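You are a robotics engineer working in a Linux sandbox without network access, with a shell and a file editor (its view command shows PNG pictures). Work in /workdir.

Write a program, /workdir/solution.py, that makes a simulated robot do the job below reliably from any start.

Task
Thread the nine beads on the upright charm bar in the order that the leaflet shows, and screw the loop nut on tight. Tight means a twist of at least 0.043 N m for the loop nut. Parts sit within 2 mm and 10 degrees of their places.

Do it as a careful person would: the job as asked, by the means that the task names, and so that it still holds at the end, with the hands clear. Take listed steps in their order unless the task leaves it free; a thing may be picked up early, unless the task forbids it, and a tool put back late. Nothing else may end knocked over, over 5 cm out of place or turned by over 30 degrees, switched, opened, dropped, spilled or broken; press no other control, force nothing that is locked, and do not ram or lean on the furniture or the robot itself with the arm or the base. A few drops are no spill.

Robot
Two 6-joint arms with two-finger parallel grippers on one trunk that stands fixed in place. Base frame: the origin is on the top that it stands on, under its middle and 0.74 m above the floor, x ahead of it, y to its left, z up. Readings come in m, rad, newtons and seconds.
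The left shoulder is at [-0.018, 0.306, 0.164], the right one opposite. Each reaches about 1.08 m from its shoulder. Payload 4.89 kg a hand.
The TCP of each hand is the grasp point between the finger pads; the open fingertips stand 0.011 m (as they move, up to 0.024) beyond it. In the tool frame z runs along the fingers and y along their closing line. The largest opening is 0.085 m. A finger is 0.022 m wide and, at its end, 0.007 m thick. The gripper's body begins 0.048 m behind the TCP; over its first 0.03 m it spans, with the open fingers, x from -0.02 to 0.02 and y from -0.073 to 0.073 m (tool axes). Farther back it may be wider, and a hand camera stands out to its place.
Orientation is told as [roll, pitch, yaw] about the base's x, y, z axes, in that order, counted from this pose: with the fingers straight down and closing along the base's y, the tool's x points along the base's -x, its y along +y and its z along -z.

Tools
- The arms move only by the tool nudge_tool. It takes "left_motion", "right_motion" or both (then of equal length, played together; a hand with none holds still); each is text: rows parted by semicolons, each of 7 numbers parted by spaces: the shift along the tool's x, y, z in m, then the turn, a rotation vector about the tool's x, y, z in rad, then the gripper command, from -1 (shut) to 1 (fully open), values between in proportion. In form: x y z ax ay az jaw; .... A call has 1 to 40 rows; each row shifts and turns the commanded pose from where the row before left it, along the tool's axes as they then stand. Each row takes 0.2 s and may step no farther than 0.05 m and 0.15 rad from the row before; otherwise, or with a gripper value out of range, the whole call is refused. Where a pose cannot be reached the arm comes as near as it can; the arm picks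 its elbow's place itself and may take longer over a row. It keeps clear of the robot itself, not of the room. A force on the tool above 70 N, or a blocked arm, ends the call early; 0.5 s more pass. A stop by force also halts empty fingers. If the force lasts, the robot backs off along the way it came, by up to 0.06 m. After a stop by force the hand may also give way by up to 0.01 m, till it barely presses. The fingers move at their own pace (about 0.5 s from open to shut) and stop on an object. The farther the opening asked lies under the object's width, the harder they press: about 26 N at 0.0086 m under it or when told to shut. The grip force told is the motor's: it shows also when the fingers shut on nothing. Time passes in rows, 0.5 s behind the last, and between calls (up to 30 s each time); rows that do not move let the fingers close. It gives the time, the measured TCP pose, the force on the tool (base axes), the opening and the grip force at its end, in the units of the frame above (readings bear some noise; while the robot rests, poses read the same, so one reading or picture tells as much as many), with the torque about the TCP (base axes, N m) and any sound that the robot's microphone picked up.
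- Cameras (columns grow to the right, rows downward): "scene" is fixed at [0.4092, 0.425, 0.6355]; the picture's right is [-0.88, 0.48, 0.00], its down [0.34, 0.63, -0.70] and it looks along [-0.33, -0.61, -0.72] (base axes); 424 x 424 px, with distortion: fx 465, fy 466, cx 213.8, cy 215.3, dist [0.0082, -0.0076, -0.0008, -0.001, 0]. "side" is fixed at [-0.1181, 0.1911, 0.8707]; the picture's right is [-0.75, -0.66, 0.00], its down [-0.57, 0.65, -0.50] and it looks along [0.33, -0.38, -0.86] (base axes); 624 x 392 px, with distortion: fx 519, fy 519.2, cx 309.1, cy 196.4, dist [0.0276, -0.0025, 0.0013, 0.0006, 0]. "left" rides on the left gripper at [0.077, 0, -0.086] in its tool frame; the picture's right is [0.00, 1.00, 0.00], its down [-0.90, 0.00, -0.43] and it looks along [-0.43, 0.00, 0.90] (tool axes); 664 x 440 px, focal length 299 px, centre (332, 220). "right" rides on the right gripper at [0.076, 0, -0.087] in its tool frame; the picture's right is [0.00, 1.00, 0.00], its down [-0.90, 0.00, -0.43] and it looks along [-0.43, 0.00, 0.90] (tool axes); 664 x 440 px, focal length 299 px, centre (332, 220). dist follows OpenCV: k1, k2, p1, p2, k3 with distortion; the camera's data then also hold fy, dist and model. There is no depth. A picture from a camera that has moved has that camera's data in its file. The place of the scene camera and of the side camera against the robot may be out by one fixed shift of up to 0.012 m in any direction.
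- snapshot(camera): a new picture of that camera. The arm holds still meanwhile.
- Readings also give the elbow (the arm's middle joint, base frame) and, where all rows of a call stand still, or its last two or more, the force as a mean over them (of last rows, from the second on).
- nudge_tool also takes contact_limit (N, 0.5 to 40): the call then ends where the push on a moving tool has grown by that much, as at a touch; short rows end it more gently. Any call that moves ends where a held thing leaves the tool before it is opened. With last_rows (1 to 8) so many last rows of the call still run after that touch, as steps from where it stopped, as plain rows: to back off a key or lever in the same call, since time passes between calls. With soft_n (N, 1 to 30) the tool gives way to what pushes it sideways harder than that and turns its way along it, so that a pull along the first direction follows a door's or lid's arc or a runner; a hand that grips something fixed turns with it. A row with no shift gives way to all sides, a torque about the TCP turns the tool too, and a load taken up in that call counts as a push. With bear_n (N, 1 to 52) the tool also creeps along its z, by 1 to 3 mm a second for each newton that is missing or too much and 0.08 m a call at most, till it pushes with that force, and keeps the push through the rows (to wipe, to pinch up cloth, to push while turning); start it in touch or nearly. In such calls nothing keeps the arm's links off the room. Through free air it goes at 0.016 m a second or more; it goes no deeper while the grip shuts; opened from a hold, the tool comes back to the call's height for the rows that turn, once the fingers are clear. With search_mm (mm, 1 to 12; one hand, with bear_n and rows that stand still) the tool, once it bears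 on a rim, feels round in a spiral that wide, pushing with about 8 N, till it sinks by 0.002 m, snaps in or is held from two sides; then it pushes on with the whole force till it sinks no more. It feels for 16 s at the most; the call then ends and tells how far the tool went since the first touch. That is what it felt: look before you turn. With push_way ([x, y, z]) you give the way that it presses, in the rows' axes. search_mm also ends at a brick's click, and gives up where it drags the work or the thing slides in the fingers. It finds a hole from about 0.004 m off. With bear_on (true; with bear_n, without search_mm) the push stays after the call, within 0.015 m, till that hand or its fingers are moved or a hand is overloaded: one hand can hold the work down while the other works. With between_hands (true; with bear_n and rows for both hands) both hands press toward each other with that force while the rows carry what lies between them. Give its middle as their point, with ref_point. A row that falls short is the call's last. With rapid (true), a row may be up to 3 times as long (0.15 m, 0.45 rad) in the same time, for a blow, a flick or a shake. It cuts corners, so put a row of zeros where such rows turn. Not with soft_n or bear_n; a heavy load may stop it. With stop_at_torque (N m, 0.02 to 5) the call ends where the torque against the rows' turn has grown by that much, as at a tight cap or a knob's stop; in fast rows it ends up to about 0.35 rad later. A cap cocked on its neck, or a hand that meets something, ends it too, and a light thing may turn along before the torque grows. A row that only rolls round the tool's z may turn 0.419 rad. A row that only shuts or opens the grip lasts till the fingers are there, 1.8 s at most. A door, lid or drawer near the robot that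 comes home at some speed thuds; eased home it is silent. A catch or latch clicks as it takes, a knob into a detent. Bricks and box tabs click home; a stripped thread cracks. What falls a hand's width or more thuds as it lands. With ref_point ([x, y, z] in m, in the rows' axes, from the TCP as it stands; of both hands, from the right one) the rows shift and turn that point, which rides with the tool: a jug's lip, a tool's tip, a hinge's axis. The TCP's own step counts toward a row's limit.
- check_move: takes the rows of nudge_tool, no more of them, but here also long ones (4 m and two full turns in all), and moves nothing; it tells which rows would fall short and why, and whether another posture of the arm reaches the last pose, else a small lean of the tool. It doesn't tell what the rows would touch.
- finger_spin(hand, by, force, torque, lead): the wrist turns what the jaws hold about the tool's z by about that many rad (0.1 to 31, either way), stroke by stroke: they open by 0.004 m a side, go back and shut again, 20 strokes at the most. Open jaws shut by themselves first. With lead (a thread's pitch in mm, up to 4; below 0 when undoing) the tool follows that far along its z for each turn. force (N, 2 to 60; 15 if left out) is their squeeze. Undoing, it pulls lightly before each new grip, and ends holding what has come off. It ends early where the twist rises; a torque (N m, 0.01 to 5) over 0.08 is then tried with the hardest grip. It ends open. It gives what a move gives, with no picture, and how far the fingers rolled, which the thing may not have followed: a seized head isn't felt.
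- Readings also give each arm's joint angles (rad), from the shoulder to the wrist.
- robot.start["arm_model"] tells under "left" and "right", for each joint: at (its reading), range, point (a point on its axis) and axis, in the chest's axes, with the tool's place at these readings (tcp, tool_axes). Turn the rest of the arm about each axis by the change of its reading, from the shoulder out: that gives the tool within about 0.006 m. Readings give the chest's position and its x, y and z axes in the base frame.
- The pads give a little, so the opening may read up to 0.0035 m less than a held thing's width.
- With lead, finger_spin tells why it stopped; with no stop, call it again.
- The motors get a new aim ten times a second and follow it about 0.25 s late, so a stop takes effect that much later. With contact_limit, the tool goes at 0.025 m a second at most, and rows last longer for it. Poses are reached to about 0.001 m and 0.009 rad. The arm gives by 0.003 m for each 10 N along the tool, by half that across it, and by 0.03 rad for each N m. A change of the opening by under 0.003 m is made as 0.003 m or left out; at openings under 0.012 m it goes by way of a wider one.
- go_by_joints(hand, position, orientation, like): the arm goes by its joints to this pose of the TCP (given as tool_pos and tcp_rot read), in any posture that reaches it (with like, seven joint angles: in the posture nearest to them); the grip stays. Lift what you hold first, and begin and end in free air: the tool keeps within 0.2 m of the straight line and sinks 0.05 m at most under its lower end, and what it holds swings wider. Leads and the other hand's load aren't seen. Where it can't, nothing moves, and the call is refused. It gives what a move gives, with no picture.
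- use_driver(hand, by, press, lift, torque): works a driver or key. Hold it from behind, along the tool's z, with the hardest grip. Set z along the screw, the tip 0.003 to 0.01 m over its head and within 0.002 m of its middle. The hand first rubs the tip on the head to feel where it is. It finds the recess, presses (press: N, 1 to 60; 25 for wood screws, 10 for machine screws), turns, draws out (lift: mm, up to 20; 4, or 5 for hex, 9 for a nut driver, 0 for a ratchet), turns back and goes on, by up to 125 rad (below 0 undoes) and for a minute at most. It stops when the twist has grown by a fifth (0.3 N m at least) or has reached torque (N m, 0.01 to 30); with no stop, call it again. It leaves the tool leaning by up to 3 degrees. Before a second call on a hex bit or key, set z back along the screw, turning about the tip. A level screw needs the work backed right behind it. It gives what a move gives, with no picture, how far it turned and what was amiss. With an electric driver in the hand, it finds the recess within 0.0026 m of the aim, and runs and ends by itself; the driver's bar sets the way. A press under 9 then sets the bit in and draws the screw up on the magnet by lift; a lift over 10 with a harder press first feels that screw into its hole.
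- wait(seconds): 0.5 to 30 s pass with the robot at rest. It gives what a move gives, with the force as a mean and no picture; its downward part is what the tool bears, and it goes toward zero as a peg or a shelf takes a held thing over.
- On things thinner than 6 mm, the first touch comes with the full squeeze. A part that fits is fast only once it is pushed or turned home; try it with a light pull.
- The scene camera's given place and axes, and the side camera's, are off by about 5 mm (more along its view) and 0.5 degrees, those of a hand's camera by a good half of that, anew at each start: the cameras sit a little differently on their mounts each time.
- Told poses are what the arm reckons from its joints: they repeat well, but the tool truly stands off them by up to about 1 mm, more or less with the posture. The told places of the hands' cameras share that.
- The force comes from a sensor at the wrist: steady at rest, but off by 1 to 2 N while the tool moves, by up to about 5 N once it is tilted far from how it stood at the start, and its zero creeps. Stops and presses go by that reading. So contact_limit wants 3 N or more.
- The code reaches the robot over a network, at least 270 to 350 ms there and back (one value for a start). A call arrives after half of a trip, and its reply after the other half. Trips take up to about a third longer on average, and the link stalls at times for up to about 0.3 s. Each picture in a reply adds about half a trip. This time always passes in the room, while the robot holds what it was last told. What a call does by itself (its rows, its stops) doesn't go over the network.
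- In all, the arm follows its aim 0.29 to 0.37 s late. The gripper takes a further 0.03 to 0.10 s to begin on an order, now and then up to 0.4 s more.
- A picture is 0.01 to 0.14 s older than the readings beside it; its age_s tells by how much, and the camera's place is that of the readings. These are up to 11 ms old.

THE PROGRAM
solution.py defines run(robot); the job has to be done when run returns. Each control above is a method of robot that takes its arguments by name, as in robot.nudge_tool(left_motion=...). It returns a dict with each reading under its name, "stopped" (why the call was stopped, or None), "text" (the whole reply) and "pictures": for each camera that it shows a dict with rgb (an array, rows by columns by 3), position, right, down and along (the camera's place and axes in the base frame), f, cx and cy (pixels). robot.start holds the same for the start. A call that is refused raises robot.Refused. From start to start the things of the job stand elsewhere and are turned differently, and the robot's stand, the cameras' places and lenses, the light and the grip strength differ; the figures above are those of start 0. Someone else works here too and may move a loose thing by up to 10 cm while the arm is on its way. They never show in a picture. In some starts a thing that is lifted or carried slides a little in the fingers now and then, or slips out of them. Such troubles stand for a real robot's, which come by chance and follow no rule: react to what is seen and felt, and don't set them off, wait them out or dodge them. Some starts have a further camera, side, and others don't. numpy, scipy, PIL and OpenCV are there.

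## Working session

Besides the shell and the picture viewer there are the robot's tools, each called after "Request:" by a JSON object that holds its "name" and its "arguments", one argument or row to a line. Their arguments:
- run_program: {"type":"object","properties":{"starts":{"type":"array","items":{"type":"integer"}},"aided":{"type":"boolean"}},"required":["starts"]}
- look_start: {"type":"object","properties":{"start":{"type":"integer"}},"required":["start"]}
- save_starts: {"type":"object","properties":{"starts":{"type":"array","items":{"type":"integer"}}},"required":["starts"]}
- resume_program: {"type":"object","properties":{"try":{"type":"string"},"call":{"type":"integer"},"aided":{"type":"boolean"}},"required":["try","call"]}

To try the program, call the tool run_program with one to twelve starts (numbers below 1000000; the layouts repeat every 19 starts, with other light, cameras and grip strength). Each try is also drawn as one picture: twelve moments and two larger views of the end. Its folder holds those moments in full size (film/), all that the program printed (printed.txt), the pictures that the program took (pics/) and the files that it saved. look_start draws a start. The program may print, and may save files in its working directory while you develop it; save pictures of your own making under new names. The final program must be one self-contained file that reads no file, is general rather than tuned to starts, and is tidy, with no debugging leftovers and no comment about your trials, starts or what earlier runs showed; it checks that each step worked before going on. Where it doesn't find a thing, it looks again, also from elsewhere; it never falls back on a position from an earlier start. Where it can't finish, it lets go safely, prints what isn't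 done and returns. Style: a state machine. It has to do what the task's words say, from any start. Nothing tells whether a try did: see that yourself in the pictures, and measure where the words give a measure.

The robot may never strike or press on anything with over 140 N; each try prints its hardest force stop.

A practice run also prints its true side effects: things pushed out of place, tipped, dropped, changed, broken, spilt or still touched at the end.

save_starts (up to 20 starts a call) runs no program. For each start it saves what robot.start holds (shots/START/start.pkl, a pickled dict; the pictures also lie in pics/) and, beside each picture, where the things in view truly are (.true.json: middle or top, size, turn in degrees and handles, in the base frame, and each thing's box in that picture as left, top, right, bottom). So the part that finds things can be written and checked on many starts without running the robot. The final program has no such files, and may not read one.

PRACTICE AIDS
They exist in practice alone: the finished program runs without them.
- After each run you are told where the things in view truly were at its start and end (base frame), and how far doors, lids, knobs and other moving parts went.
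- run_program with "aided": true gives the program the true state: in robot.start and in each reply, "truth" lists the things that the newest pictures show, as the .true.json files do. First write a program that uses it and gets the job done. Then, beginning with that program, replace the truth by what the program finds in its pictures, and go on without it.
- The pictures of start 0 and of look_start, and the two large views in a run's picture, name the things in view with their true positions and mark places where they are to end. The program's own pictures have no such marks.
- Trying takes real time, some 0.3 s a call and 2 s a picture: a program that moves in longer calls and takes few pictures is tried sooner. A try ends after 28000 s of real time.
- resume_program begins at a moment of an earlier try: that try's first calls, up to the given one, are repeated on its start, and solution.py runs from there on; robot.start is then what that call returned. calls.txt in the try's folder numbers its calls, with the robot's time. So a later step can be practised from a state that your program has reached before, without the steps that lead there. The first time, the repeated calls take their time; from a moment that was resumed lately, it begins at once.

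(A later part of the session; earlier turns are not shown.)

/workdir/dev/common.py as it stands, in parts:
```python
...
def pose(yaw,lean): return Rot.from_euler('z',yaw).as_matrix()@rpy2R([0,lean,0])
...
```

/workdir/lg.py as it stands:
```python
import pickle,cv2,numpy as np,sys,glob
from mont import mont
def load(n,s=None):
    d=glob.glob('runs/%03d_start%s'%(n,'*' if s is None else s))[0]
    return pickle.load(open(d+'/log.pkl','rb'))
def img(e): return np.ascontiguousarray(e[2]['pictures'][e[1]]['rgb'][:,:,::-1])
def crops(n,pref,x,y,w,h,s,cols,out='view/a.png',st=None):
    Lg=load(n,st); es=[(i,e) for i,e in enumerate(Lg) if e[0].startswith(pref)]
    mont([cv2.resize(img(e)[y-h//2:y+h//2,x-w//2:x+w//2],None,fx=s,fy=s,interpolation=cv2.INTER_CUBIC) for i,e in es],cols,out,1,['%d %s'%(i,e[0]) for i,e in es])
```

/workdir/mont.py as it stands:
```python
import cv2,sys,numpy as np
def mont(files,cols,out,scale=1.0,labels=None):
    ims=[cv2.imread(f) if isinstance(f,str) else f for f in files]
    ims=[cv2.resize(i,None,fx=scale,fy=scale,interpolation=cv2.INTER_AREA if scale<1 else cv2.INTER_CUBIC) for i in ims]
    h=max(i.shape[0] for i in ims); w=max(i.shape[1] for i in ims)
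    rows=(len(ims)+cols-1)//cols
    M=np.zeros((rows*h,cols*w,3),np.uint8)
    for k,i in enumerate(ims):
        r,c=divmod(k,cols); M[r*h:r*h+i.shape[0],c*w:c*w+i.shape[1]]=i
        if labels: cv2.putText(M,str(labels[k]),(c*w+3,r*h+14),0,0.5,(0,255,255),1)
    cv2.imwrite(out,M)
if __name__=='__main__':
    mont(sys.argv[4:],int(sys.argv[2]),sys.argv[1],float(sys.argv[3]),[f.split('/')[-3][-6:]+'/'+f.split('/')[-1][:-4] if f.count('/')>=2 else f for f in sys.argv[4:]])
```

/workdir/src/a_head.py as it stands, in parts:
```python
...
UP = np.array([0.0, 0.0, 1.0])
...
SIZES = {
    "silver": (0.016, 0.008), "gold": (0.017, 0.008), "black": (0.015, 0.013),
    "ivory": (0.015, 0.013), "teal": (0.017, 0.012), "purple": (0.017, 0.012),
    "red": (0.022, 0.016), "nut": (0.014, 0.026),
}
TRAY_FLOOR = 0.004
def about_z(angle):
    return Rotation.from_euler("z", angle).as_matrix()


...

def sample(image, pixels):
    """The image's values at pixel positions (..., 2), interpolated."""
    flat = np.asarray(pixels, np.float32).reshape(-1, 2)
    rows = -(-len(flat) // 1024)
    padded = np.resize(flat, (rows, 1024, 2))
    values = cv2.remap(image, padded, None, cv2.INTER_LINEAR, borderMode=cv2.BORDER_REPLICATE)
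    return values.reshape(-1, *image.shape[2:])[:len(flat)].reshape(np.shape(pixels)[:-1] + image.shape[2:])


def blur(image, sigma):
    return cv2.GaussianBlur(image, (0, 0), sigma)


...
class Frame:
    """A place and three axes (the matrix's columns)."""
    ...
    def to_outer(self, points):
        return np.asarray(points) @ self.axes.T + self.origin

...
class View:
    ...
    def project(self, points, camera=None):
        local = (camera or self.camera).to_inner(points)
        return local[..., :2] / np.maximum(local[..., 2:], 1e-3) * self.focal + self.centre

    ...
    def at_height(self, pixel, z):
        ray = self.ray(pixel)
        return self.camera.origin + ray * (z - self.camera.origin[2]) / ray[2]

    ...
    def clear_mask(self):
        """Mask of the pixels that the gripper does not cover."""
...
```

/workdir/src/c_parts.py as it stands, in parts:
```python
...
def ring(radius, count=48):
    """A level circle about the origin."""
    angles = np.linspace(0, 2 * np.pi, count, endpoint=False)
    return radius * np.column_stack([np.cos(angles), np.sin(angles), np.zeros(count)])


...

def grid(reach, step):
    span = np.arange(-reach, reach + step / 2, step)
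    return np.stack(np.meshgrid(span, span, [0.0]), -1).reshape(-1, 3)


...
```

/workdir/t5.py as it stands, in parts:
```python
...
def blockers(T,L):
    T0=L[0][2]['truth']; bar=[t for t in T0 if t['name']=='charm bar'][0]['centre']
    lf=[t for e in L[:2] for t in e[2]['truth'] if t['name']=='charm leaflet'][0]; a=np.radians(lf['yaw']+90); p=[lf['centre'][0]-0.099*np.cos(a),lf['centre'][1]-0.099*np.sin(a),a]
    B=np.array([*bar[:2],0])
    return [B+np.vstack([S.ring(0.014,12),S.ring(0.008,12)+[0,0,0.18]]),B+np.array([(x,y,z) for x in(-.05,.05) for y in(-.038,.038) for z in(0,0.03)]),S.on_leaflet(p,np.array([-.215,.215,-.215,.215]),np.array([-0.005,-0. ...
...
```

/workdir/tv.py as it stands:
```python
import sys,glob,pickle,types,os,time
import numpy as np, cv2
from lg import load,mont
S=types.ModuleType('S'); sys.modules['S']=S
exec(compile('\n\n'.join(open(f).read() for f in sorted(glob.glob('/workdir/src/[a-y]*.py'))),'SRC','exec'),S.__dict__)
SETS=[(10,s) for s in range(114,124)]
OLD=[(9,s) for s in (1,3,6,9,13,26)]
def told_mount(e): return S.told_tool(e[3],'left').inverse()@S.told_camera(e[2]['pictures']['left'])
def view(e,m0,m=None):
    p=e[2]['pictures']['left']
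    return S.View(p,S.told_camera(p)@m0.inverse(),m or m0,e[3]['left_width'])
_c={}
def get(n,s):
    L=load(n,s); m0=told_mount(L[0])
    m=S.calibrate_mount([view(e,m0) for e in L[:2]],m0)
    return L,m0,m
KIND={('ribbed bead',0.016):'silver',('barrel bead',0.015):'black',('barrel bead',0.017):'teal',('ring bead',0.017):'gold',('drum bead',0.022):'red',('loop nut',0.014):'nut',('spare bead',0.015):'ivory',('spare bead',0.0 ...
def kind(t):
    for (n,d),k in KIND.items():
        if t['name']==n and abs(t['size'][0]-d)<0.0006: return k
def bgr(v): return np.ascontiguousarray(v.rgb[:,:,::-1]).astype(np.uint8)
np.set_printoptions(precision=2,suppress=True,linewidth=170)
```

View /workdir/view/a.png

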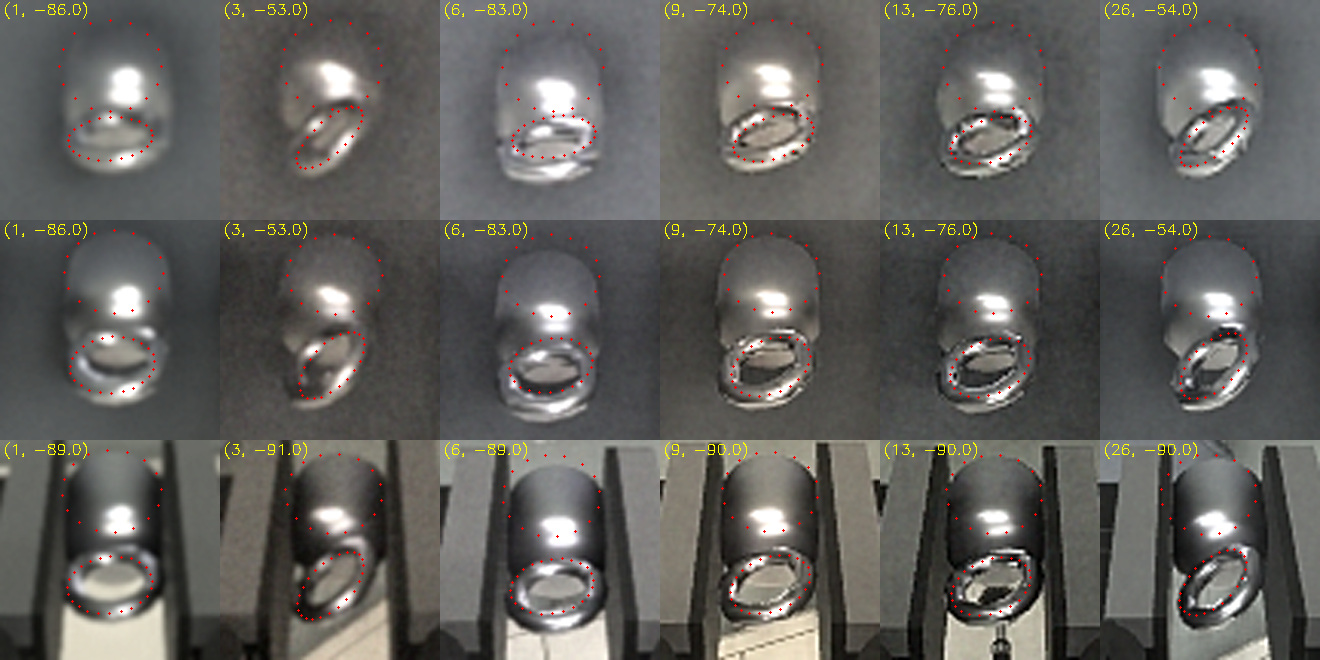

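```bash
cd /workdir; python3 - <<'EOF'
s=open('src/c_parts.py').read()
s=s.replace('''def grid(reach, step):''','''LOOP_RADIUS, LOOP_HEIGHT, WIRE = 0.0054, 0.006, 0.0014


def fit_loop(view, pose, shifts, turns):
    """Scores (turn by shift) for the nut's loop: its wire shows as streaks that run along it."""
    shade = np.log(view.grey + 12)
    slope = np.dstack([ndimage.gaussian_filter(shade, 0.7, order) for order in ((0, 1), (1, 0))])
    moves = (view.project(pose.origin + shifts) - view.project(pose.origin))[:, None, None]
    scale = view.focal / np.linalg.norm(pose.origin - view.camera.origin)
    scores = []
    for turn in turns:
        wire = ring(LOOP_RADIUS, 32)[:, [0, 2, 1]] @ about_z(turn).T + UP * LOOP_HEIGHT
        pixels = view.project(pose.to_outer(wire))
        along = np.roll(pixels, -1, 0) - np.roll(pixels, 1, 0)
        weights = np.linalg.norm(along, axis=1, keepdims=True)
        along /= weights + 1e-9
        across = along[:, ::-1] * [1, -1]
        band = pixels + across * (np.linspace(-1, 1, 5) * WIRE * scale)[:, None, None]
        slopes = sample(slope, band + moves)
        streaks = np.sqrt(np.abs((slopes * across).sum(-1)) + 0.005) - np.sqrt(np.abs((slopes * along).sum(-1)) + 0.005)
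        scores.append(streaks.mean(1) @ weights[:, 0] / (2 * np.pi * LOOP_RADIUS * scale * 2))
    return np.array(scores)


def grid(reach, step):''')
open('src/c_parts.py','w').write(s)
EOF
cat > t9.py <<'EOF'
from tv import *
from collections import defaultdict
import itertools
D=[]
for n,s in SETS+OLD:
    L,m0,m=get(n,s)
    for e in L:
        if e[0].endswith(' nut'): D.append((s,e[0],view(e,m0,m),[t for t in e[2]['truth'] if kind(t)=='nut'][0]))
for R,H,W in ((.0054,.006,.0014),(.005,.006,.0014),(.0054,.006,.001),(.0054,.006,.0018),(.0058,.006,.0014)):
  S.LOOP_RADIUS,S.LOOP_HEIGHT,S.WIRE=R,H,W; E=defaultdict(list); t0=time.time()
  for s,tag,v,t in D:
    sh=S.grid(0.004,0.0004); tu=np.radians(np.arange(0,180,4.))
    sc=S.fit_loop(v,S.Frame(np.array(t['centre']),np.eye(3)),sh,tu); i,j=np.unravel_index(sc.argmax(),sc.shape)
    E[tag].append([*sh[j,:2]*1000,(np.degrees(tu[i])-t['yaw']+90)%180-90,sc.max()*100])
  print(R,H,W,'%.2f'%((time.time()-t0)/len(D)))
  for k,A in E.items(): A=np.array(A); print('  ',k,np.median(A,0),A.std(0),A.min(0),A.max(0))
EOF
python3 t9.py
```

```text
0.0054 0.006 0.0014 0.21
   hover nut [0.4  0.8  2.   7.83] [ 1.32  1.16 27.41  1.25] [-3.2  -0.4  -7.    6.38] [ 1.6   4.   87.   10.94]
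   pre nut [ 0.8  -0.4  -3.    7.49] [1.11 0.71 3.82 1.54] [ -0.4   -1.6  -11.     6.11] [ 3.6   0.8   2.   10.59]
   at nut [ 0.   -1.   -3.   11.79] [0.75 0.86 3.06 2.04] [-1.2  -1.2  -7.    8.66] [ 1.2  1.2  2.  13.8]
   above nut [ 0.    0.   -2.   13.82] [1.01 0.6  2.41 2.31] [-1.2 -0.8 -3.  10.3] [ 1.6   1.2   3.   17.14]
0.005 0.006 0.0014 0.19
   hover nut [0.4 1.2 0.  8.3] [ 1.4   1.28 26.23  1.37] [-2.8  -0.8  -7.    6.27] [ 2.    4.   83.   11.39]
   pre nut [ 0.4   0.   -2.    7.52] [1.23 0.71 3.9  1.48] [-1.2  -1.6  -7.    6.42] [ 4.   1.2  8.  10.8]
   at nut [ 0.2  -0.6  -3.5  11.41] [1.38 0.6  4.85 1.87] [ -2.4   -1.6  -11.     8.34] [ 2.    0.4   2.   14.46]
   above nut [-0.2   0.4   0.5  13.15] [ 1.61  1.5  20.23  2.21] [-4.   -3.6  -3.   11.28] [ 1.2   0.8  54.   17.69]
0.0054 0.006 0.001 0.20
   hover nut [ 1.2   0.8  -3.    9.47] [ 1.85  1.21 25.91  1.08] [ -3.6   -0.4  -85.     8.15] [ 2.    4.    2.   11.38]
   pre nut [ 1.6   0.   -5.    8.29] [1.31 0.89 5.45 1.45] [ -1.2   -2.   -17.     7.05] [ 3.6  1.6  2.  11.5]
   at nut [ 0.6  -0.8  -2.   12.27] [1.12 0.79 5.37 1.56] [ -2.    -1.6  -15.    10.15] [ 1.6   0.8   2.   14.59]
   above nut [-0.2  -0.2  -4.5  13.94] [ 1.73  1.53 21.8   2.36] [-4.   -4.   -7.   10.52] [ 1.6   0.4  54.   17.73]
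0.0054 0.006 0.0018 0.19
   hover nut [0.   0.8  5.   7.24] [ 1.14  1.21 24.95  1.24] [-2.8  -0.4  -3.    5.74] [ 1.2   4.   83.   10.38]
   pre nut [ 0.8  -0.4  -3.    6.95] [1.13 0.77 3.7  1.36] [ -0.4   -1.6  -10.     5.48] [4.  1.6 4.  9.6]
   at nut [-0.4  -0.8  -6.   10.82] [0.88 0.72 5.12 1.77] [ -0.4   -1.6  -12.     7.67] [ 2.    0.8   3.   12.89]
   above nut [-0.2   0.   -1.5  12.37] [0.54 0.38 2.63 1.75] [-0.8  -0.8  -6.   10.36] [ 0.8   0.4   2.   15.78]
0.0058 0.006 0.0014 0.20
   hover nut [0.8  0.4  2.   7.35] [ 1.32  1.19 27.37  1.28] [-3.2  -0.4  -7.    6.16] [ 1.2   4.   87.   10.64]
   pre nut [ 0.4   0.   -2.    7.83] [1.18 0.56 5.2  1.57] [ -1.2  -1.2 -11.    5.8] [ 3.6   0.4  12.   10.41]
   at nut [ 0.2  -1.2  -4.5  11.12] [0.77 0.73 4.27 2.11] [ -1.6   -1.2  -14.     8.53] [ 0.8  0.8 -2.  13.6]
   above nut [-0.2  -0.4   1.5  12.95] [ 1.4   1.5  20.46  2.24] [-3.2  -4.   -6.    9.43] [ 1.2   0.4  54.   16.51]
```

```bash
cd /workdir; ls runs/009_start9/film | head -20; python3 -c "
import cv2,glob
from mont import mont
f=sorted(glob.glob('runs/009_start26/film/*'))
print([cv2.imread(x).shape for x in f[:2]])
mont([f[i] for i in (2,3,6,8)],2,'view/a.png',1)"
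```

```text
00_0s.png
01_21s.png
02_48s.png
03_63s.png
04_82s.png
05_99s.png
06_124s.png
07_148s.png
08_176s.png
09_207s.png
10_260s.png
11_406s.png
[(400, 640, 3), (400, 640, 3)]
```

View /workdir/view/a.png

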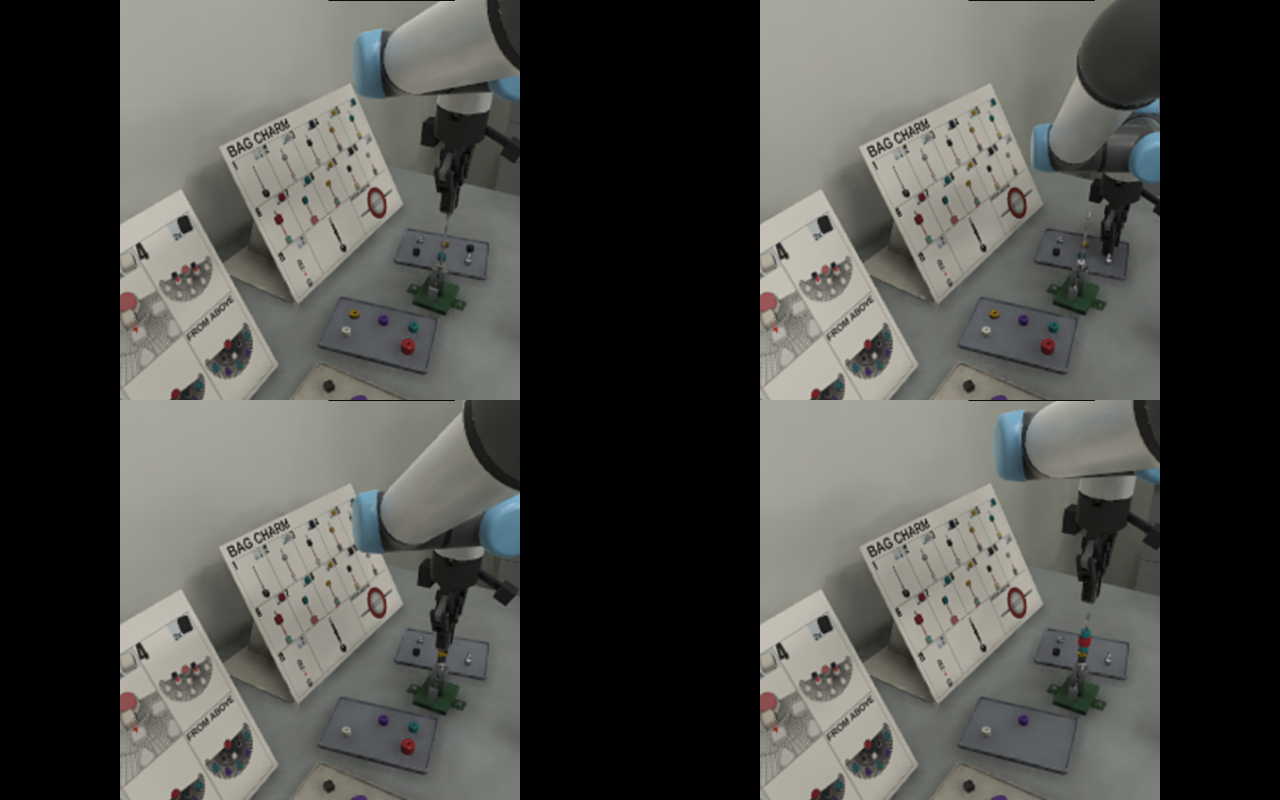

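```bash
cd /workdir; cat > src/c_parts.py <<'EOF'
# --------------------------------------------------------------------------- the parts

LOOP_RADIUS, LOOP_HEIGHT, LOOP_WIRE = 0.0054, 0.006, 0.0018
RIBS = 16


def colour_of(kind):
    return "pale" if kind in ("silver", "ivory", "nut") else kind


def outline_of(view, points, count=48):
    """Pixels round the silhouette of a convex body, and their outward normals."""
    pixels = view.project(points)
    normals = ring(1.0, count)[:, :2]
    return pixels[(pixels @ normals.T).argmax(0)], normals


@dataclass
class Fit:
    """Where a part's model sits best in a picture, and how well."""
    pose: Frame
    score: float
    hollow: float = 0.0


def fit_bead(view, kind, pose, shifts):
    """Slide a bead's outline and bore over the picture by the given shifts."""
    diameter, height = SIZES[kind]
    face = ring(diameter / 2 - 0.0007) + UP * height / 2
    waist = ring(diameter / 2) + UP * height / 4
    body = face if kind == "silver" else np.vstack([face, waist, -waist, -face])
    places, normals = outline_of(view, pose.to_outer(body))
    bore, land = (view.project(pose.to_outer(ring(radius, 12) + UP * height / 2)) for radius in (0.0016, 0.0042))
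    moves = (view.project(pose.origin + shifts) - view.project(pose.origin))[:, None]
    image = view.smooth_log
    clear = sample(view.clear_mask, places + moves) > 0.99
    steps = sample(image, places + moves + normals) - sample(image, places + moves - normals)
    edges = (np.sqrt(np.linalg.norm(steps, axis=-1) + 0.02) * clear).sum(1) / np.maximum(clear.sum(1), 12)
    hollow = sample(image, land + moves).mean((1, 2)) - sample(image, bore + moves).mean((1, 2))
    best = (edges + 0.3 * hollow).argmax()
    return Fit(Frame(pose.origin + shifts[best], pose.axes), edges[best], hollow[best])


def fit_nut(view, pose, shifts):
    """Slide and turn the nut's loop over the picture: its wire shows as streaks that run along it."""
    shade = np.log(view.grey + 12)
    slope = np.dstack([ndimage.gaussian_filter(shade, 0.7, order) for order in ((0, 1), (1, 0))])
    moves = (view.project(pose.origin + shifts) - view.project(pose.origin))[:, None, None]
    scale = view.focal / np.linalg.norm(pose.origin - view.camera.origin)
    fits = []
    for turn in np.radians(np.arange(0, 180, 3)):
        turned = Frame(pose.origin, pose.axes @ about_z(turn))
        wire = view.project(turned.to_outer(ring(LOOP_RADIUS, 32)[:, [0, 2, 1]] + UP * LOOP_HEIGHT))
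        along = np.roll(wire, -1, 0) - np.roll(wire, 1, 0)
        lengths = np.linalg.norm(along, axis=1) + 1e-9
        along /= lengths[:, None]
        across = along[:, ::-1] * [1, -1]
        slopes = sample(slope, wire + across * (np.linspace(-1, 1, 5) * LOOP_WIRE * scale)[:, None, None] + moves)
        streaks = np.sqrt(abs((slopes * across).sum(-1)) + 0.005) - np.sqrt(abs((slopes * along).sum(-1)) + 0.005)
        scores = streaks.mean(1) @ lengths / (4 * np.pi * LOOP_RADIUS * scale)
        fits.append(Fit(Frame(pose.origin + shifts[scores.argmax()], turned.axes), scores.max()))
    return max(fits, key=lambda fit: fit.score)


def fit_part(view, kind, pose, shifts):
    return fit_nut(view, pose, shifts) if kind == "nut" else fit_bead(view, kind, pose, shifts)


def face_colour(view, kind, pose):
    face = np.vstack([ring(0.0045), ring(0.0055)]) + UP * SIZES[kind][1] / 2
    return np.median(sample(view.rgb, view.project(pose.to_outer(face))), 0)


def standing(kind, place, floor=TRAY_FLOOR):
    return Frame(np.array([place[0], place[1], floor + SIZES[kind][1] / 2]), np.eye(3))


def identify(view, colour, place, table):
    """Which part stands upright near that place, and its pose. (None, None) for anything else."""
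    kind = "silver" if colour == "pale" else colour
    if kind not in SIZES:
        return None, None
    fit = fit_bead(view, kind, standing(kind, place), grid(0.006, 0.0004))
    if kind == "silver" and fit.hollow > 0.4 and fit.score > 0.6:
        red, _, blue = face_colour(view, kind, fit.pose) / table
        rim = sample(view.smooth_log, view.project(fit.pose.to_outer(ring(0.0074, 128) + UP * 0.004))).mean(1)
        ribbing = abs(np.fft.rfft(rim)[RIBS]) / 64
        if np.log(blue / red) + min(ribbing, 0.06) < -0.035:
            kind, fit = "ivory", fit_bead(view, "ivory", standing("ivory", place), grid(0.006, 0.0004))
    elif kind == "silver":
        fit = fit_nut(view, standing("nut", place), grid(0.004, 0.0005))
        return ("nut", fit.pose) if fit.score > 0.05 else (None, None)
    return (kind, fit.pose) if fit.hollow > 0.4 and fit.score > 0.42 else (None, None)


class Plan:
    """A view redrawn from straight above, at the height of a part's middle."""
    HEIGHT = 0.012

    def __init__(self, view, low, high, blockers=()):
        self.step = (view.camera.origin[2] - self.HEIGHT) / view.focal
        self.low = np.array(low, float)
        x, y = np.meshgrid(np.arange(low[0], high[0], self.step), np.arange(low[1], high[1], self.step))
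        self.places = np.stack([x, y], -1)
        pixels = view.project(np.stack([x, y, np.full_like(x, self.HEIGHT)], -1))
        clear = view.clear_mask.copy()
        for corners in blockers:
            cv2.fillConvexPoly(clear, cv2.convexHull(view.project(corners).round().astype(np.int32)), 0.0)
        self.seen = sample(clear, pixels) > 0.99
        self.rgb = sample(blur(view.rgb, 0.6), pixels)
        self.commonest = np.median(self.rgb[self.seen] if self.seen.any() else self.rgb[0], 0)
        filled = np.where(self.seen[..., None], self.rgb, self.commonest).astype(np.uint8)
        self.ground = blur(cv2.medianBlur(filled, int(0.024 / self.step) * 2 + 1).astype(np.float32), 2)
        self.relative = np.where(self.seen[..., None], (self.rgb + 6) / (self.ground + 6), 1).astype(np.float32)
        self.clutter = np.linalg.norm(np.log(blur(self.relative, 0.001 / self.step)), axis=-1)

    def at(self, image, places):
        return sample(image, (np.asarray(places)[..., :2] - self.low) / self.step)

    def shows(self, place):
        """Whether a part at that place would be in full view."""
        around = np.asarray(place)[:2] + ring(0.012, 8)[:, :2]
        inside = ((around > self.low) & (around < self.places[-1, -1])).all()
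        return inside and self.at(self.seen.astype(np.float32), around).min() > 0.99

    def blobs(self):
        """Round patches about as wide as a bead: the colour's name, the place and the strength of each."""
        hue, saturation, value = cv2.split(cv2.cvtColor(self.relative, cv2.COLOR_RGB2HSV))
        coloured = np.clip((saturation - 0.22) / 0.15, 0, 1) * np.clip((value - 0.35) / 0.15, 0, 1)
        evidence = {name: coloured * (abs((hue - angle + 180) % 360 - 180) < 24) for name, angle in HUES.items()}
        evidence["black"] = np.clip((0.8 - value) / 0.25, 0, 1) * (1 - coloured)
        evidence["pale"] = np.clip((value - 1.05) / 0.3, 0, 1) * (1 - coloured)
        found = []
        for name, patch in evidence.items():
            sigma = (0.007 if name == "red" else 0.005) / self.step
            xx, xy, yy = (ndimage.gaussian_filter(patch, sigma, order) for order in ((0, 2), (1, 1), (2, 0)))
            roundness = -((xx + yy) / 2 + np.hypot((xx - yy) / 2, xy)) * sigma ** 2
            peaks = (roundness == ndimage.maximum_filter(roundness, int(3 * sigma))) & (roundness > 0.1) & self.seen
            found += [(name, place, strength) for place, strength in zip(self.places[peaks], roundness[peaks])]
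        kept = []
        for blob in sorted(found, key=lambda blob: (blob[0] not in HUES, -blob[2])):
            if all(np.linalg.norm(blob[1] - other[1]) > 0.0135 for other in kept):
                kept.append(blob)
        return kept
EOF
cat > src/d_bar.py <<'EOF'
# --------------------------------------------------------------------------- the bar

COLLAR_TOP, TIP_HEIGHT = 0.071, 0.175
GLINT_HEIGHT = 0.1693  # where the line of sight to the glint on the thread crosses the bar's axis


def find_vice(plan):
    """The frame of the green vice, with x across its jaws, or None."""
    hue, saturation, _ = cv2.split(cv2.cvtColor((plan.rgb / plan.commonest).astype(np.float32), cv2.COLOR_RGB2HSV))
    green = (abs(hue - 128) < 30) & (saturation > 0.2) & plan.seen
    green = ndimage.binary_closing(ndimage.binary_opening(green), iterations=3)
    labels, count = ndimage.label(green)
    for label in np.argsort(-np.bincount(labels.ravel(), minlength=count + 1)[1:]) + 1:
        points = plan.places[labels == label]
        if len(points) * plan.step ** 2 < 0.0015:
            break
        _, axes = np.linalg.eigh(np.cov(points.T))
        length = axes[:, 1] * np.sign(axes[0, 1])
        _, _, angle = cv2.minAreaRect(points[abs((points - points.mean(0)) @ length) < 0.04].astype(np.float32))
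        turn = about_z(nearest_turn(np.arctan2(length[1], length[0])))
        local = points @ turn[:2, :2]
        low, high = np.percentile(local, [1, 99], axis=0)
        if (high - low).max() < 0.13 and (high - low).min() > 0.045:
            return Frame(np.append(turn[:2, :2] @ (low + high) / 2, 0.0), turn)
    return None


def find_tip(view, guess, reach):
    """The bar's tip within reach of a guess, from the bright streak on its thread, or None."""
    glint = np.append(guess[:2], GLINT_HEIGHT)
    centre = view.project(glint)
    radius = reach * view.focal / np.linalg.norm(glint - view.camera.origin)
    light = (view.grey / 255) ** 2.2
    response = ndimage.gaussian_filter(light, (2.0, 1.1)) - ndimage.gaussian_filter(light, (3.5, 3.0))
    pixels = centre + grid(radius + 4, 0.2)[:, :2]
    values = sample(response, pixels)
    peak = np.where(np.linalg.norm(pixels - centre, axis=1) <= radius, values, -1).argmax()
    weights = np.maximum(values - 0.5 * values[peak], 0) * (np.linalg.norm(pixels - pixels[peak], axis=1) < 4)
    if values[peak] < 0.35 * np.median(light):
        return None
    return np.append(view.at_height(weights @ pixels / weights.sum(), GLINT_HEIGHT)[:2], TIP_HEIGHT)
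EOF
python3 - <<'EOF'
s=open('/workdir/src/a_head.py').read()
s=s.replace('''def sample(image, pixels):''','''def ring(radius, count=48):
    """A level circle about the origin."""
    angles = np.linspace(0, 2 * np.pi, count, endpoint=False)
    return radius * np.column_stack([np.cos(angles), np.sin(angles), np.zeros(count)])


def grid(reach, step):
    """A level square of points about the origin."""
    span = np.arange(-reach, reach + step / 2, step)
    return np.stack(np.meshgrid(span, span, [0.0]), -1).reshape(-1, 3)


def sample(image, pixels):''')
open('/workdir/src/a_head.py','w').write(s)
s=open('/workdir/src/d_bar.py').read()
a=s.index("        _, axes = np.linalg.eigh"); b=s.index("        local = points @")
s=s[:a]+'''        turn = min((about_z(yaw) for yaw in np.radians(np.arange(-45, 45))),
                   key=lambda axes: occupied_bands(points @ axes[:2, :2], plan.step))
'''+s[b:]
s=s.replace('''def find_vice(plan):''','''def occupied_bands(points, step):
    """How widely points spread over bands along the two axes: least where their edges are square to them."""
    return sum(np.sqrt(np.bincount(((row - row.min()) / (2 * step)).astype(int))).sum() for row in points.T)


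def find_vice(plan):''')
open('/workdir/src/d_bar.py','w').write(s)
EOF
cat > t7.py <<'EOF'
from tv import *
from t5 import blockers
from collections import Counter
Cn=Counter()
for n,s in SETS+OLD:
    L,m0,m=get(n,s); bar=np.array([t for t in L[0][2]['truth'] if t['name']=='charm bar'][0]['centre'])
    v=view(L[0],m0,m); P=S.Plan(v,(0.04,-0.42),(0.44,0.3)); V=S.find_vice(P); bl=blockers(None,L)
    print(s,V and ((V.origin-bar)[:2]*1000,round(np.degrees(np.arctan2(V.axes[1,0],V.axes[0,0])))),end='; ')
    for e in L:
        if not e[0].startswith(('hover','pre','over')): continue
        v=view(e,m0,m); c=v.tool.origin[:2]; Q=S.Plan(v,c-0.08,c+0.08,bl) if e[0]!='over' else S.Plan(v,(0.04,-0.42),(0.44,0.3),bl)
        T=[t for t in e[2]['truth'] if kind(t) or 'stone'==t['name'][-5:]]
        for nm,b,st in Q.blobs():
            if e[0]!='over' and np.linalg.norm(b-c)>(0.015 if 'stone' not in e[0] else 0.07) or not Q.shows(b): continue
            d=[np.linalg.norm(b-t['centre'][:2]) for t in T]+[1]; i=np.argmin(d)
            k=(kind(T[i]) or 'stone') if d[i]<0.012 else 'none'
            if e[0]=='over' and nm!='pale': continue
            Cn[(e[0][:3],k,S.identify(v,nm,b,P.commonest)[0])]+=1
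print()
for k in sorted(Cn,key=str): print(*k,Cn[k],end=' | ')
EOF
time python3 t7.py
```

```text
114 None; 115 (array([3.56, 2.32]), 0); 116 (array([-0.55,  3.34]), 0); 117 None; 118 None; 119 None; 120 None; 121 None; 122 None; 123 None; 1 None; 3 None; 6 None; 9 None; 13 (array([-5.93,  6.75]), 35); 26 None; 
hov black black 24 | hov black None 5 | hov gold gold 29 | hov ivory ivory 10 | hov none nut 2 | hov none silver 1 | hov none None 4 | hov nut nut 17 | hov purple purple 20 | hov red red 19 | hov red None 1 | hov silver silver 30 | hov stone None 24 | hov teal teal 38 | ove ivory ivory 11 | ove ivory nut 4 | ove ivory silver 2 | ove ivory None 1 | ove none nut 30 | ove none None 4 | ove nut nut 20 | ove red nut 1 | ove silver nut 9 | ove silver silver 25 | pre black black 31 | pre gold gold 13 | pre ivory ivory 10 | pre nut nut 15 | pre red red 6 | pre silver silver 32 | pre teal teal 12 | 
real	1m19.326s
user	1m9.291s
sys	0m6.308s
```

```bash
cd /workdir; cat > t7b.py <<'EOF'
from tv import *
from t5 import blockers
ims=[];lab=[]
for n,s in SETS+OLD:
    L,m0,m=get(n,s); bar=np.array([t for t in L[0][2]['truth'] if t['name']=='charm bar'][0]['centre'])
    v=view(L[0],m0,m); P=S.Plan(v,(0.04,-0.42),(0.44,0.3)); bl=blockers(None,L)
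    hsv=cv2.cvtColor((P.rgb/P.commonest).astype(np.float32),cv2.COLOR_RGB2HSV)
    if s<120: print(s,np.median(P.at(hsv,bar[:2]+np.array([(x,y) for x in (-.022,.022) for y in (-.028,.028)])),0),end=' ')
    for e in L:
        if not e[0].startswith(('hover','pre')): continue
        v=view(e,m0,m); c=v.tool.origin[:2]; Q=S.Plan(v,c-0.08,c+0.08,bl)
        T=[t for t in e[2]['truth'] if kind(t) or 'stone'==t['name'][-5:]]
        for nm,b,st in Q.blobs():
            if np.linalg.norm(b-c)>(0.015 if 'stone' not in e[0] else 0.07) or not Q.shows(b): continue
            d=[np.linalg.norm(b-t['centre'][:2]) for t in T]+[1]; i=np.argmin(d)
            k=(kind(T[i]) or 'stone') if d[i]<0.012 else 'none'
            if k in('nut','silver','ivory','stone'): continue
            r=S.identify(v,nm,b,P.commonest)[0]
            if str(r).lower()!=k:
                px=v.project([*b,0.012]).astype(int); ims.append(cv2.resize(bgr(v)[px[1]-30:px[1]+30,px[0]-30:px[0]+30],None,fx=2.4,fy=2.4)); lab.append('%s %s %.2f'%(k,r,st))
mont(ims,9,'view/a.png',1,lab)
EOF
python3 t7b.py
```

```text
114 [123.14   0.2    0.75] 115 [132.17   0.25   0.71] 116 [129.83   0.24   0.72] 117 [134.45   0.18   0.77] 118 [129.42   0.19   0.77] 119 [126.36   0.16   0.8 ] 1 [123.08   0.24   0.63] 3 [128.85   0.22   0.73] 6 [130.19   0.21   0.74] 9 [131.02   0.2    0.76] 13 [124.29   0.28   0.61] 26 [131.76   0.2    0.77] 
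```

View /workdir/view/a.png

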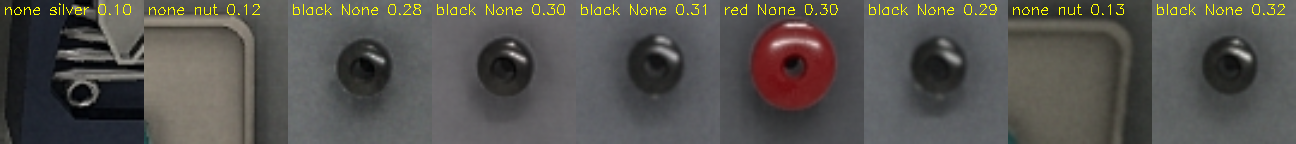

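```bash
cd /workdir && ls && wc -l src/*.py dev/*.py && cat src/a_head.py
```

```text
cal1.py
dev
fing.py
lg.py
mont.py
ov.py
pics
runs
shots
solution.py
src
start0
t1.py
t2.py
t3.py
t4.py
t4b.py
t5.py
t6.py
t7.py
t7b.py
t8.py
t9.py
truecam.pkl
tv.py
view
  194 src/a_head.py
   71 src/b_leaflet.py
  144 src/c_parts.py
   44 src/d_bar.py
   54 dev/base.py
   12 dev/common.py
   21 dev/e1.py
   29 dev/e2.py
   28 dev/e3.py
   85 dev/e4.py
   15 dev/e5.py
   18 dev/e6.py
   92 dev/e7.py
   36 dev/e8.py
  843 total
"""Thread the beads on the charm bar in the leaflet's order and screw the loop nut on."""

from dataclasses import dataclass
from functools import cached_property

import cv2
import numpy as np
from scipy import ndimage, optimize
from scipy.spatial.transform import Rotation

UP = np.array([0.0, 0.0, 1.0])
FINGERS_DOWN = np.diag([-1.0, 1.0, -1.0])

# The gripper, in its tool frame (m).
FULL_OPENING = 0.085
PAD_HALF_WIDTH, PAD_THICKNESS, OPEN_PAD_END = 0.0097, 0.0083, 0.0102

# The kit (m): diameter and height of each kind of part.
SIZES = {
    "silver": (0.016, 0.008), "gold": (0.017, 0.008), "black": (0.015, 0.013),
    "ivory": (0.015, 0.013), "teal": (0.017, 0.012), "purple": (0.017, 0.012),
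    "red": (0.022, 0.016), "nut": (0.014, 0.026),
}
TRAY_FLOOR = 0.004


def about_z(angle):
    return Rotation.from_euler("z", angle).as_matrix()


def attitude(yaw=0.0, lean=0.0):
    """Tool axes for fingers that point down, leant about their closing line and then yawed."""
    return Rotation.from_euler("yz", [lean, yaw]).as_matrix() @ FINGERS_DOWN


def fingertip_reach(opening):
    """How far the fingertips stand beyond the TCP."""
    return float(np.interp(opening, [0.0, 0.016, 0.036, 0.06, 0.085], [0.0243, 0.024, 0.0225, 0.0183, 0.011]))


def ring(radius, count=48):
    """A level circle about the origin."""
    angles = np.linspace(0, 2 * np.pi, count, endpoint=False)
    return radius * np.column_stack([np.cos(angles), np.sin(angles), np.zeros(count)])


def grid(reach, step):
    """A level square of points about the origin."""
    span = np.arange(-reach, reach + step / 2, step)
    return np.stack(np.meshgrid(span, span, [0.0]), -1).reshape(-1, 3)


def sample(image, pixels):
    """The image's values at pixel positions (..., 2), interpolated."""
    flat = np.asarray(pixels, np.float32).reshape(-1, 2)
    rows = -(-len(flat) // 1024)
    padded = np.resize(flat, (rows, 1024, 2))
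    values = cv2.remap(image, padded, None, cv2.INTER_LINEAR, borderMode=cv2.BORDER_REPLICATE)
    return values.reshape(-1, *image.shape[2:])[:len(flat)].reshape(np.shape(pixels)[:-1] + image.shape[2:])


def blur(image, sigma):
    return cv2.GaussianBlur(image, (0, 0), sigma)


# --------------------------------------------------------------------------- the hand's camera

@dataclass
class Frame:
    """A place and three axes (the matrix's columns)."""
    origin: np.ndarray
    axes: np.ndarray

    def __matmul__(self, inner):
        return Frame(self.origin + self.axes @ inner.origin, self.axes @ inner.axes)

    def inverse(self):
        return Frame(-self.axes.T @ self.origin, self.axes.T)

    def to_outer(self, points):
        return np.asarray(points) @ self.axes.T + self.origin

    def to_inner(self, points):
        return (np.asarray(points) - self.origin) @ self.axes


def told_camera(picture):
    axes = np.column_stack([picture["right"], picture["down"], picture["along"]])
    return Frame(np.array(picture["position"], float), Rotation.from_matrix(axes).as_matrix())


def told_tool(readings, hand):
    axes = Rotation.from_euler("xyz", readings[hand + "_tcp_rot"]).as_matrix() @ FINGERS_DOWN
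    return Frame(np.array(readings[hand + "_tool_pos"], float), axes)


class View:
    """A picture of the hand's camera, with the poses of the tool and of the camera."""

    def __init__(self, picture, tool, mount, opening):
        self.rgb = np.asarray(picture["rgb"], np.float32)
        self.grey = self.rgb.mean(axis=2)
        self.focal = float(picture["f"])
        self.centre = np.array([picture["cx"], picture["cy"]], float) - 0.5
        self.tool, self.camera, self.opening = tool, tool @ mount, opening

    def project(self, points, camera=None):
        local = (camera or self.camera).to_inner(points)
        return local[..., :2] / np.maximum(local[..., 2:], 1e-3) * self.focal + self.centre

    def ray(self, pixel):
        return self.camera.axes @ np.append((np.asarray(pixel) - self.centre) / self.focal, 1.0)

    def at_height(self, pixel, z):
        ray = self.ray(pixel)
        return self.camera.origin + ray * (z - self.camera.origin[2]) / ray[2]

    @cached_property
    def smooth_log(self):
        return np.log(blur(self.rgb, 0.7) + 12)

    @cached_property
    def clear_mask(self):
        """Mask of the pixels that the gripper does not cover."""
        mask = np.ones(self.grey.shape, np.uint8)
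        inner, end = self.opening / 2 - 0.0015, fingertip_reach(self.opening) + 0.002
        for side in (-1, 1):
            corners = [(x, side * y, z) for x in (-0.013, 0.013)
                       for y, z in ((inner, end), (inner + 0.013, end), (inner + 0.035, -0.03), (0.08, -0.05),
                                    (inner, -0.05))]
            outline = cv2.convexHull(self.project(self.tool.to_outer(corners)).round().astype(np.int32))
            cv2.fillConvexPoly(mask, outline, 0)
        mask[-35:] = mask[:2] = mask[:, :2] = mask[:, -2:] = 0
        return mask.astype(np.float32)


def pad_edges():
    """Points on the outline of the open finger pads, each with a step along its edge and a point inside."""
    half, end = PAD_HALF_WIDTH, OPEN_PAD_END
    points, steps, insides = [], [], []
    for side in (-1, 1):
        inner, outer = side * FULL_OPENING / 2, side * (FULL_OPENING / 2 + PAD_THICKNESS)
        outline = np.array([(half, outer, end - 0.012), (half, outer, end), (half, inner, end),
                            (-half, inner, end), (-half, inner, end - 0.033)])
        for first, last in zip(outline, outline[1:]):
            for share in np.linspace(0.2, 0.8, 12):
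                points.append(first + share * (last - first))
                steps.append(0.01 * (last - first))
                insides.append((0.0, inner + side * 0.002, end - 0.012))
    return np.array(points), np.array(steps), np.array(insides)


def calibrate_mount(views, mount):
    """The camera's true seat on the gripper, from where the open finger pads show. None if they don't."""
    project = views[0].project
    points, steps, insides = pad_edges()
    pixels = project(points, mount)
    normals = (project(points + steps, mount) - pixels)[:, ::-1] * [1, -1]
    normals *= np.sign(((pixels - project(insides, mount)) * normals).sum(1, keepdims=True))
    normals /= np.linalg.norm(normals, axis=1, keepdims=True)
    images = [blur((view.grey / 255) ** 2.2, 0.7) for view in views]

    def seat(change):
        return mount @ Frame(change[:3], Rotation.from_rotvec(change[3:]).as_matrix())

    def contrast(image, places):
        outside, inside = sample(image, places + normals), sample(image, places - normals)
        return (outside - inside) / (image.mean() + outside)

    span = np.arange(-0.011, 0.0111, 0.0005)
    shifts = np.stack(np.meshgrid(span, span, span[::2]), -1).reshape(-1, 1, 3)
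    places = project(points - shifts @ mount.axes.T, mount)
    scores = sum(np.clip(contrast(image, places), -0.1, 0.2).mean(1) for image in images)
    change = np.append(shifts[scores.argmax(), 0], np.zeros(3))

    for reach in (3.0, 1.5):
        offsets = np.linspace(-reach, reach, 31)
        start = project(points, seat(change))
        places = start + offsets[:, None, None] * normals
        rises = np.array([sample(i, places + 0.7 * normals) - sample(i, places - 0.7 * normals) for i in images])
        edges = offsets[rises.argmax(1)]
        usable = np.abs(edges) < reach

        def misfit(trial):
            return (((project(points, seat(trial)) - start) * normals).sum(1) - edges)[usable]

        def cost(trial):
            errors = misfit(trial)
            return np.append(0.5 * np.sign(errors) * np.sqrt(np.log1p((errors / 0.5) ** 2)), trial[3:] / 0.002)

        change = optimize.least_squares(cost, change, x_scale=0.001).x
    agreeing = (np.abs(misfit(change)) < 0.7).sum() / usable.size
    calibrate_mount.info = (change, agreeing)
    return seat(change) if agreeing > 0.55 else None
```

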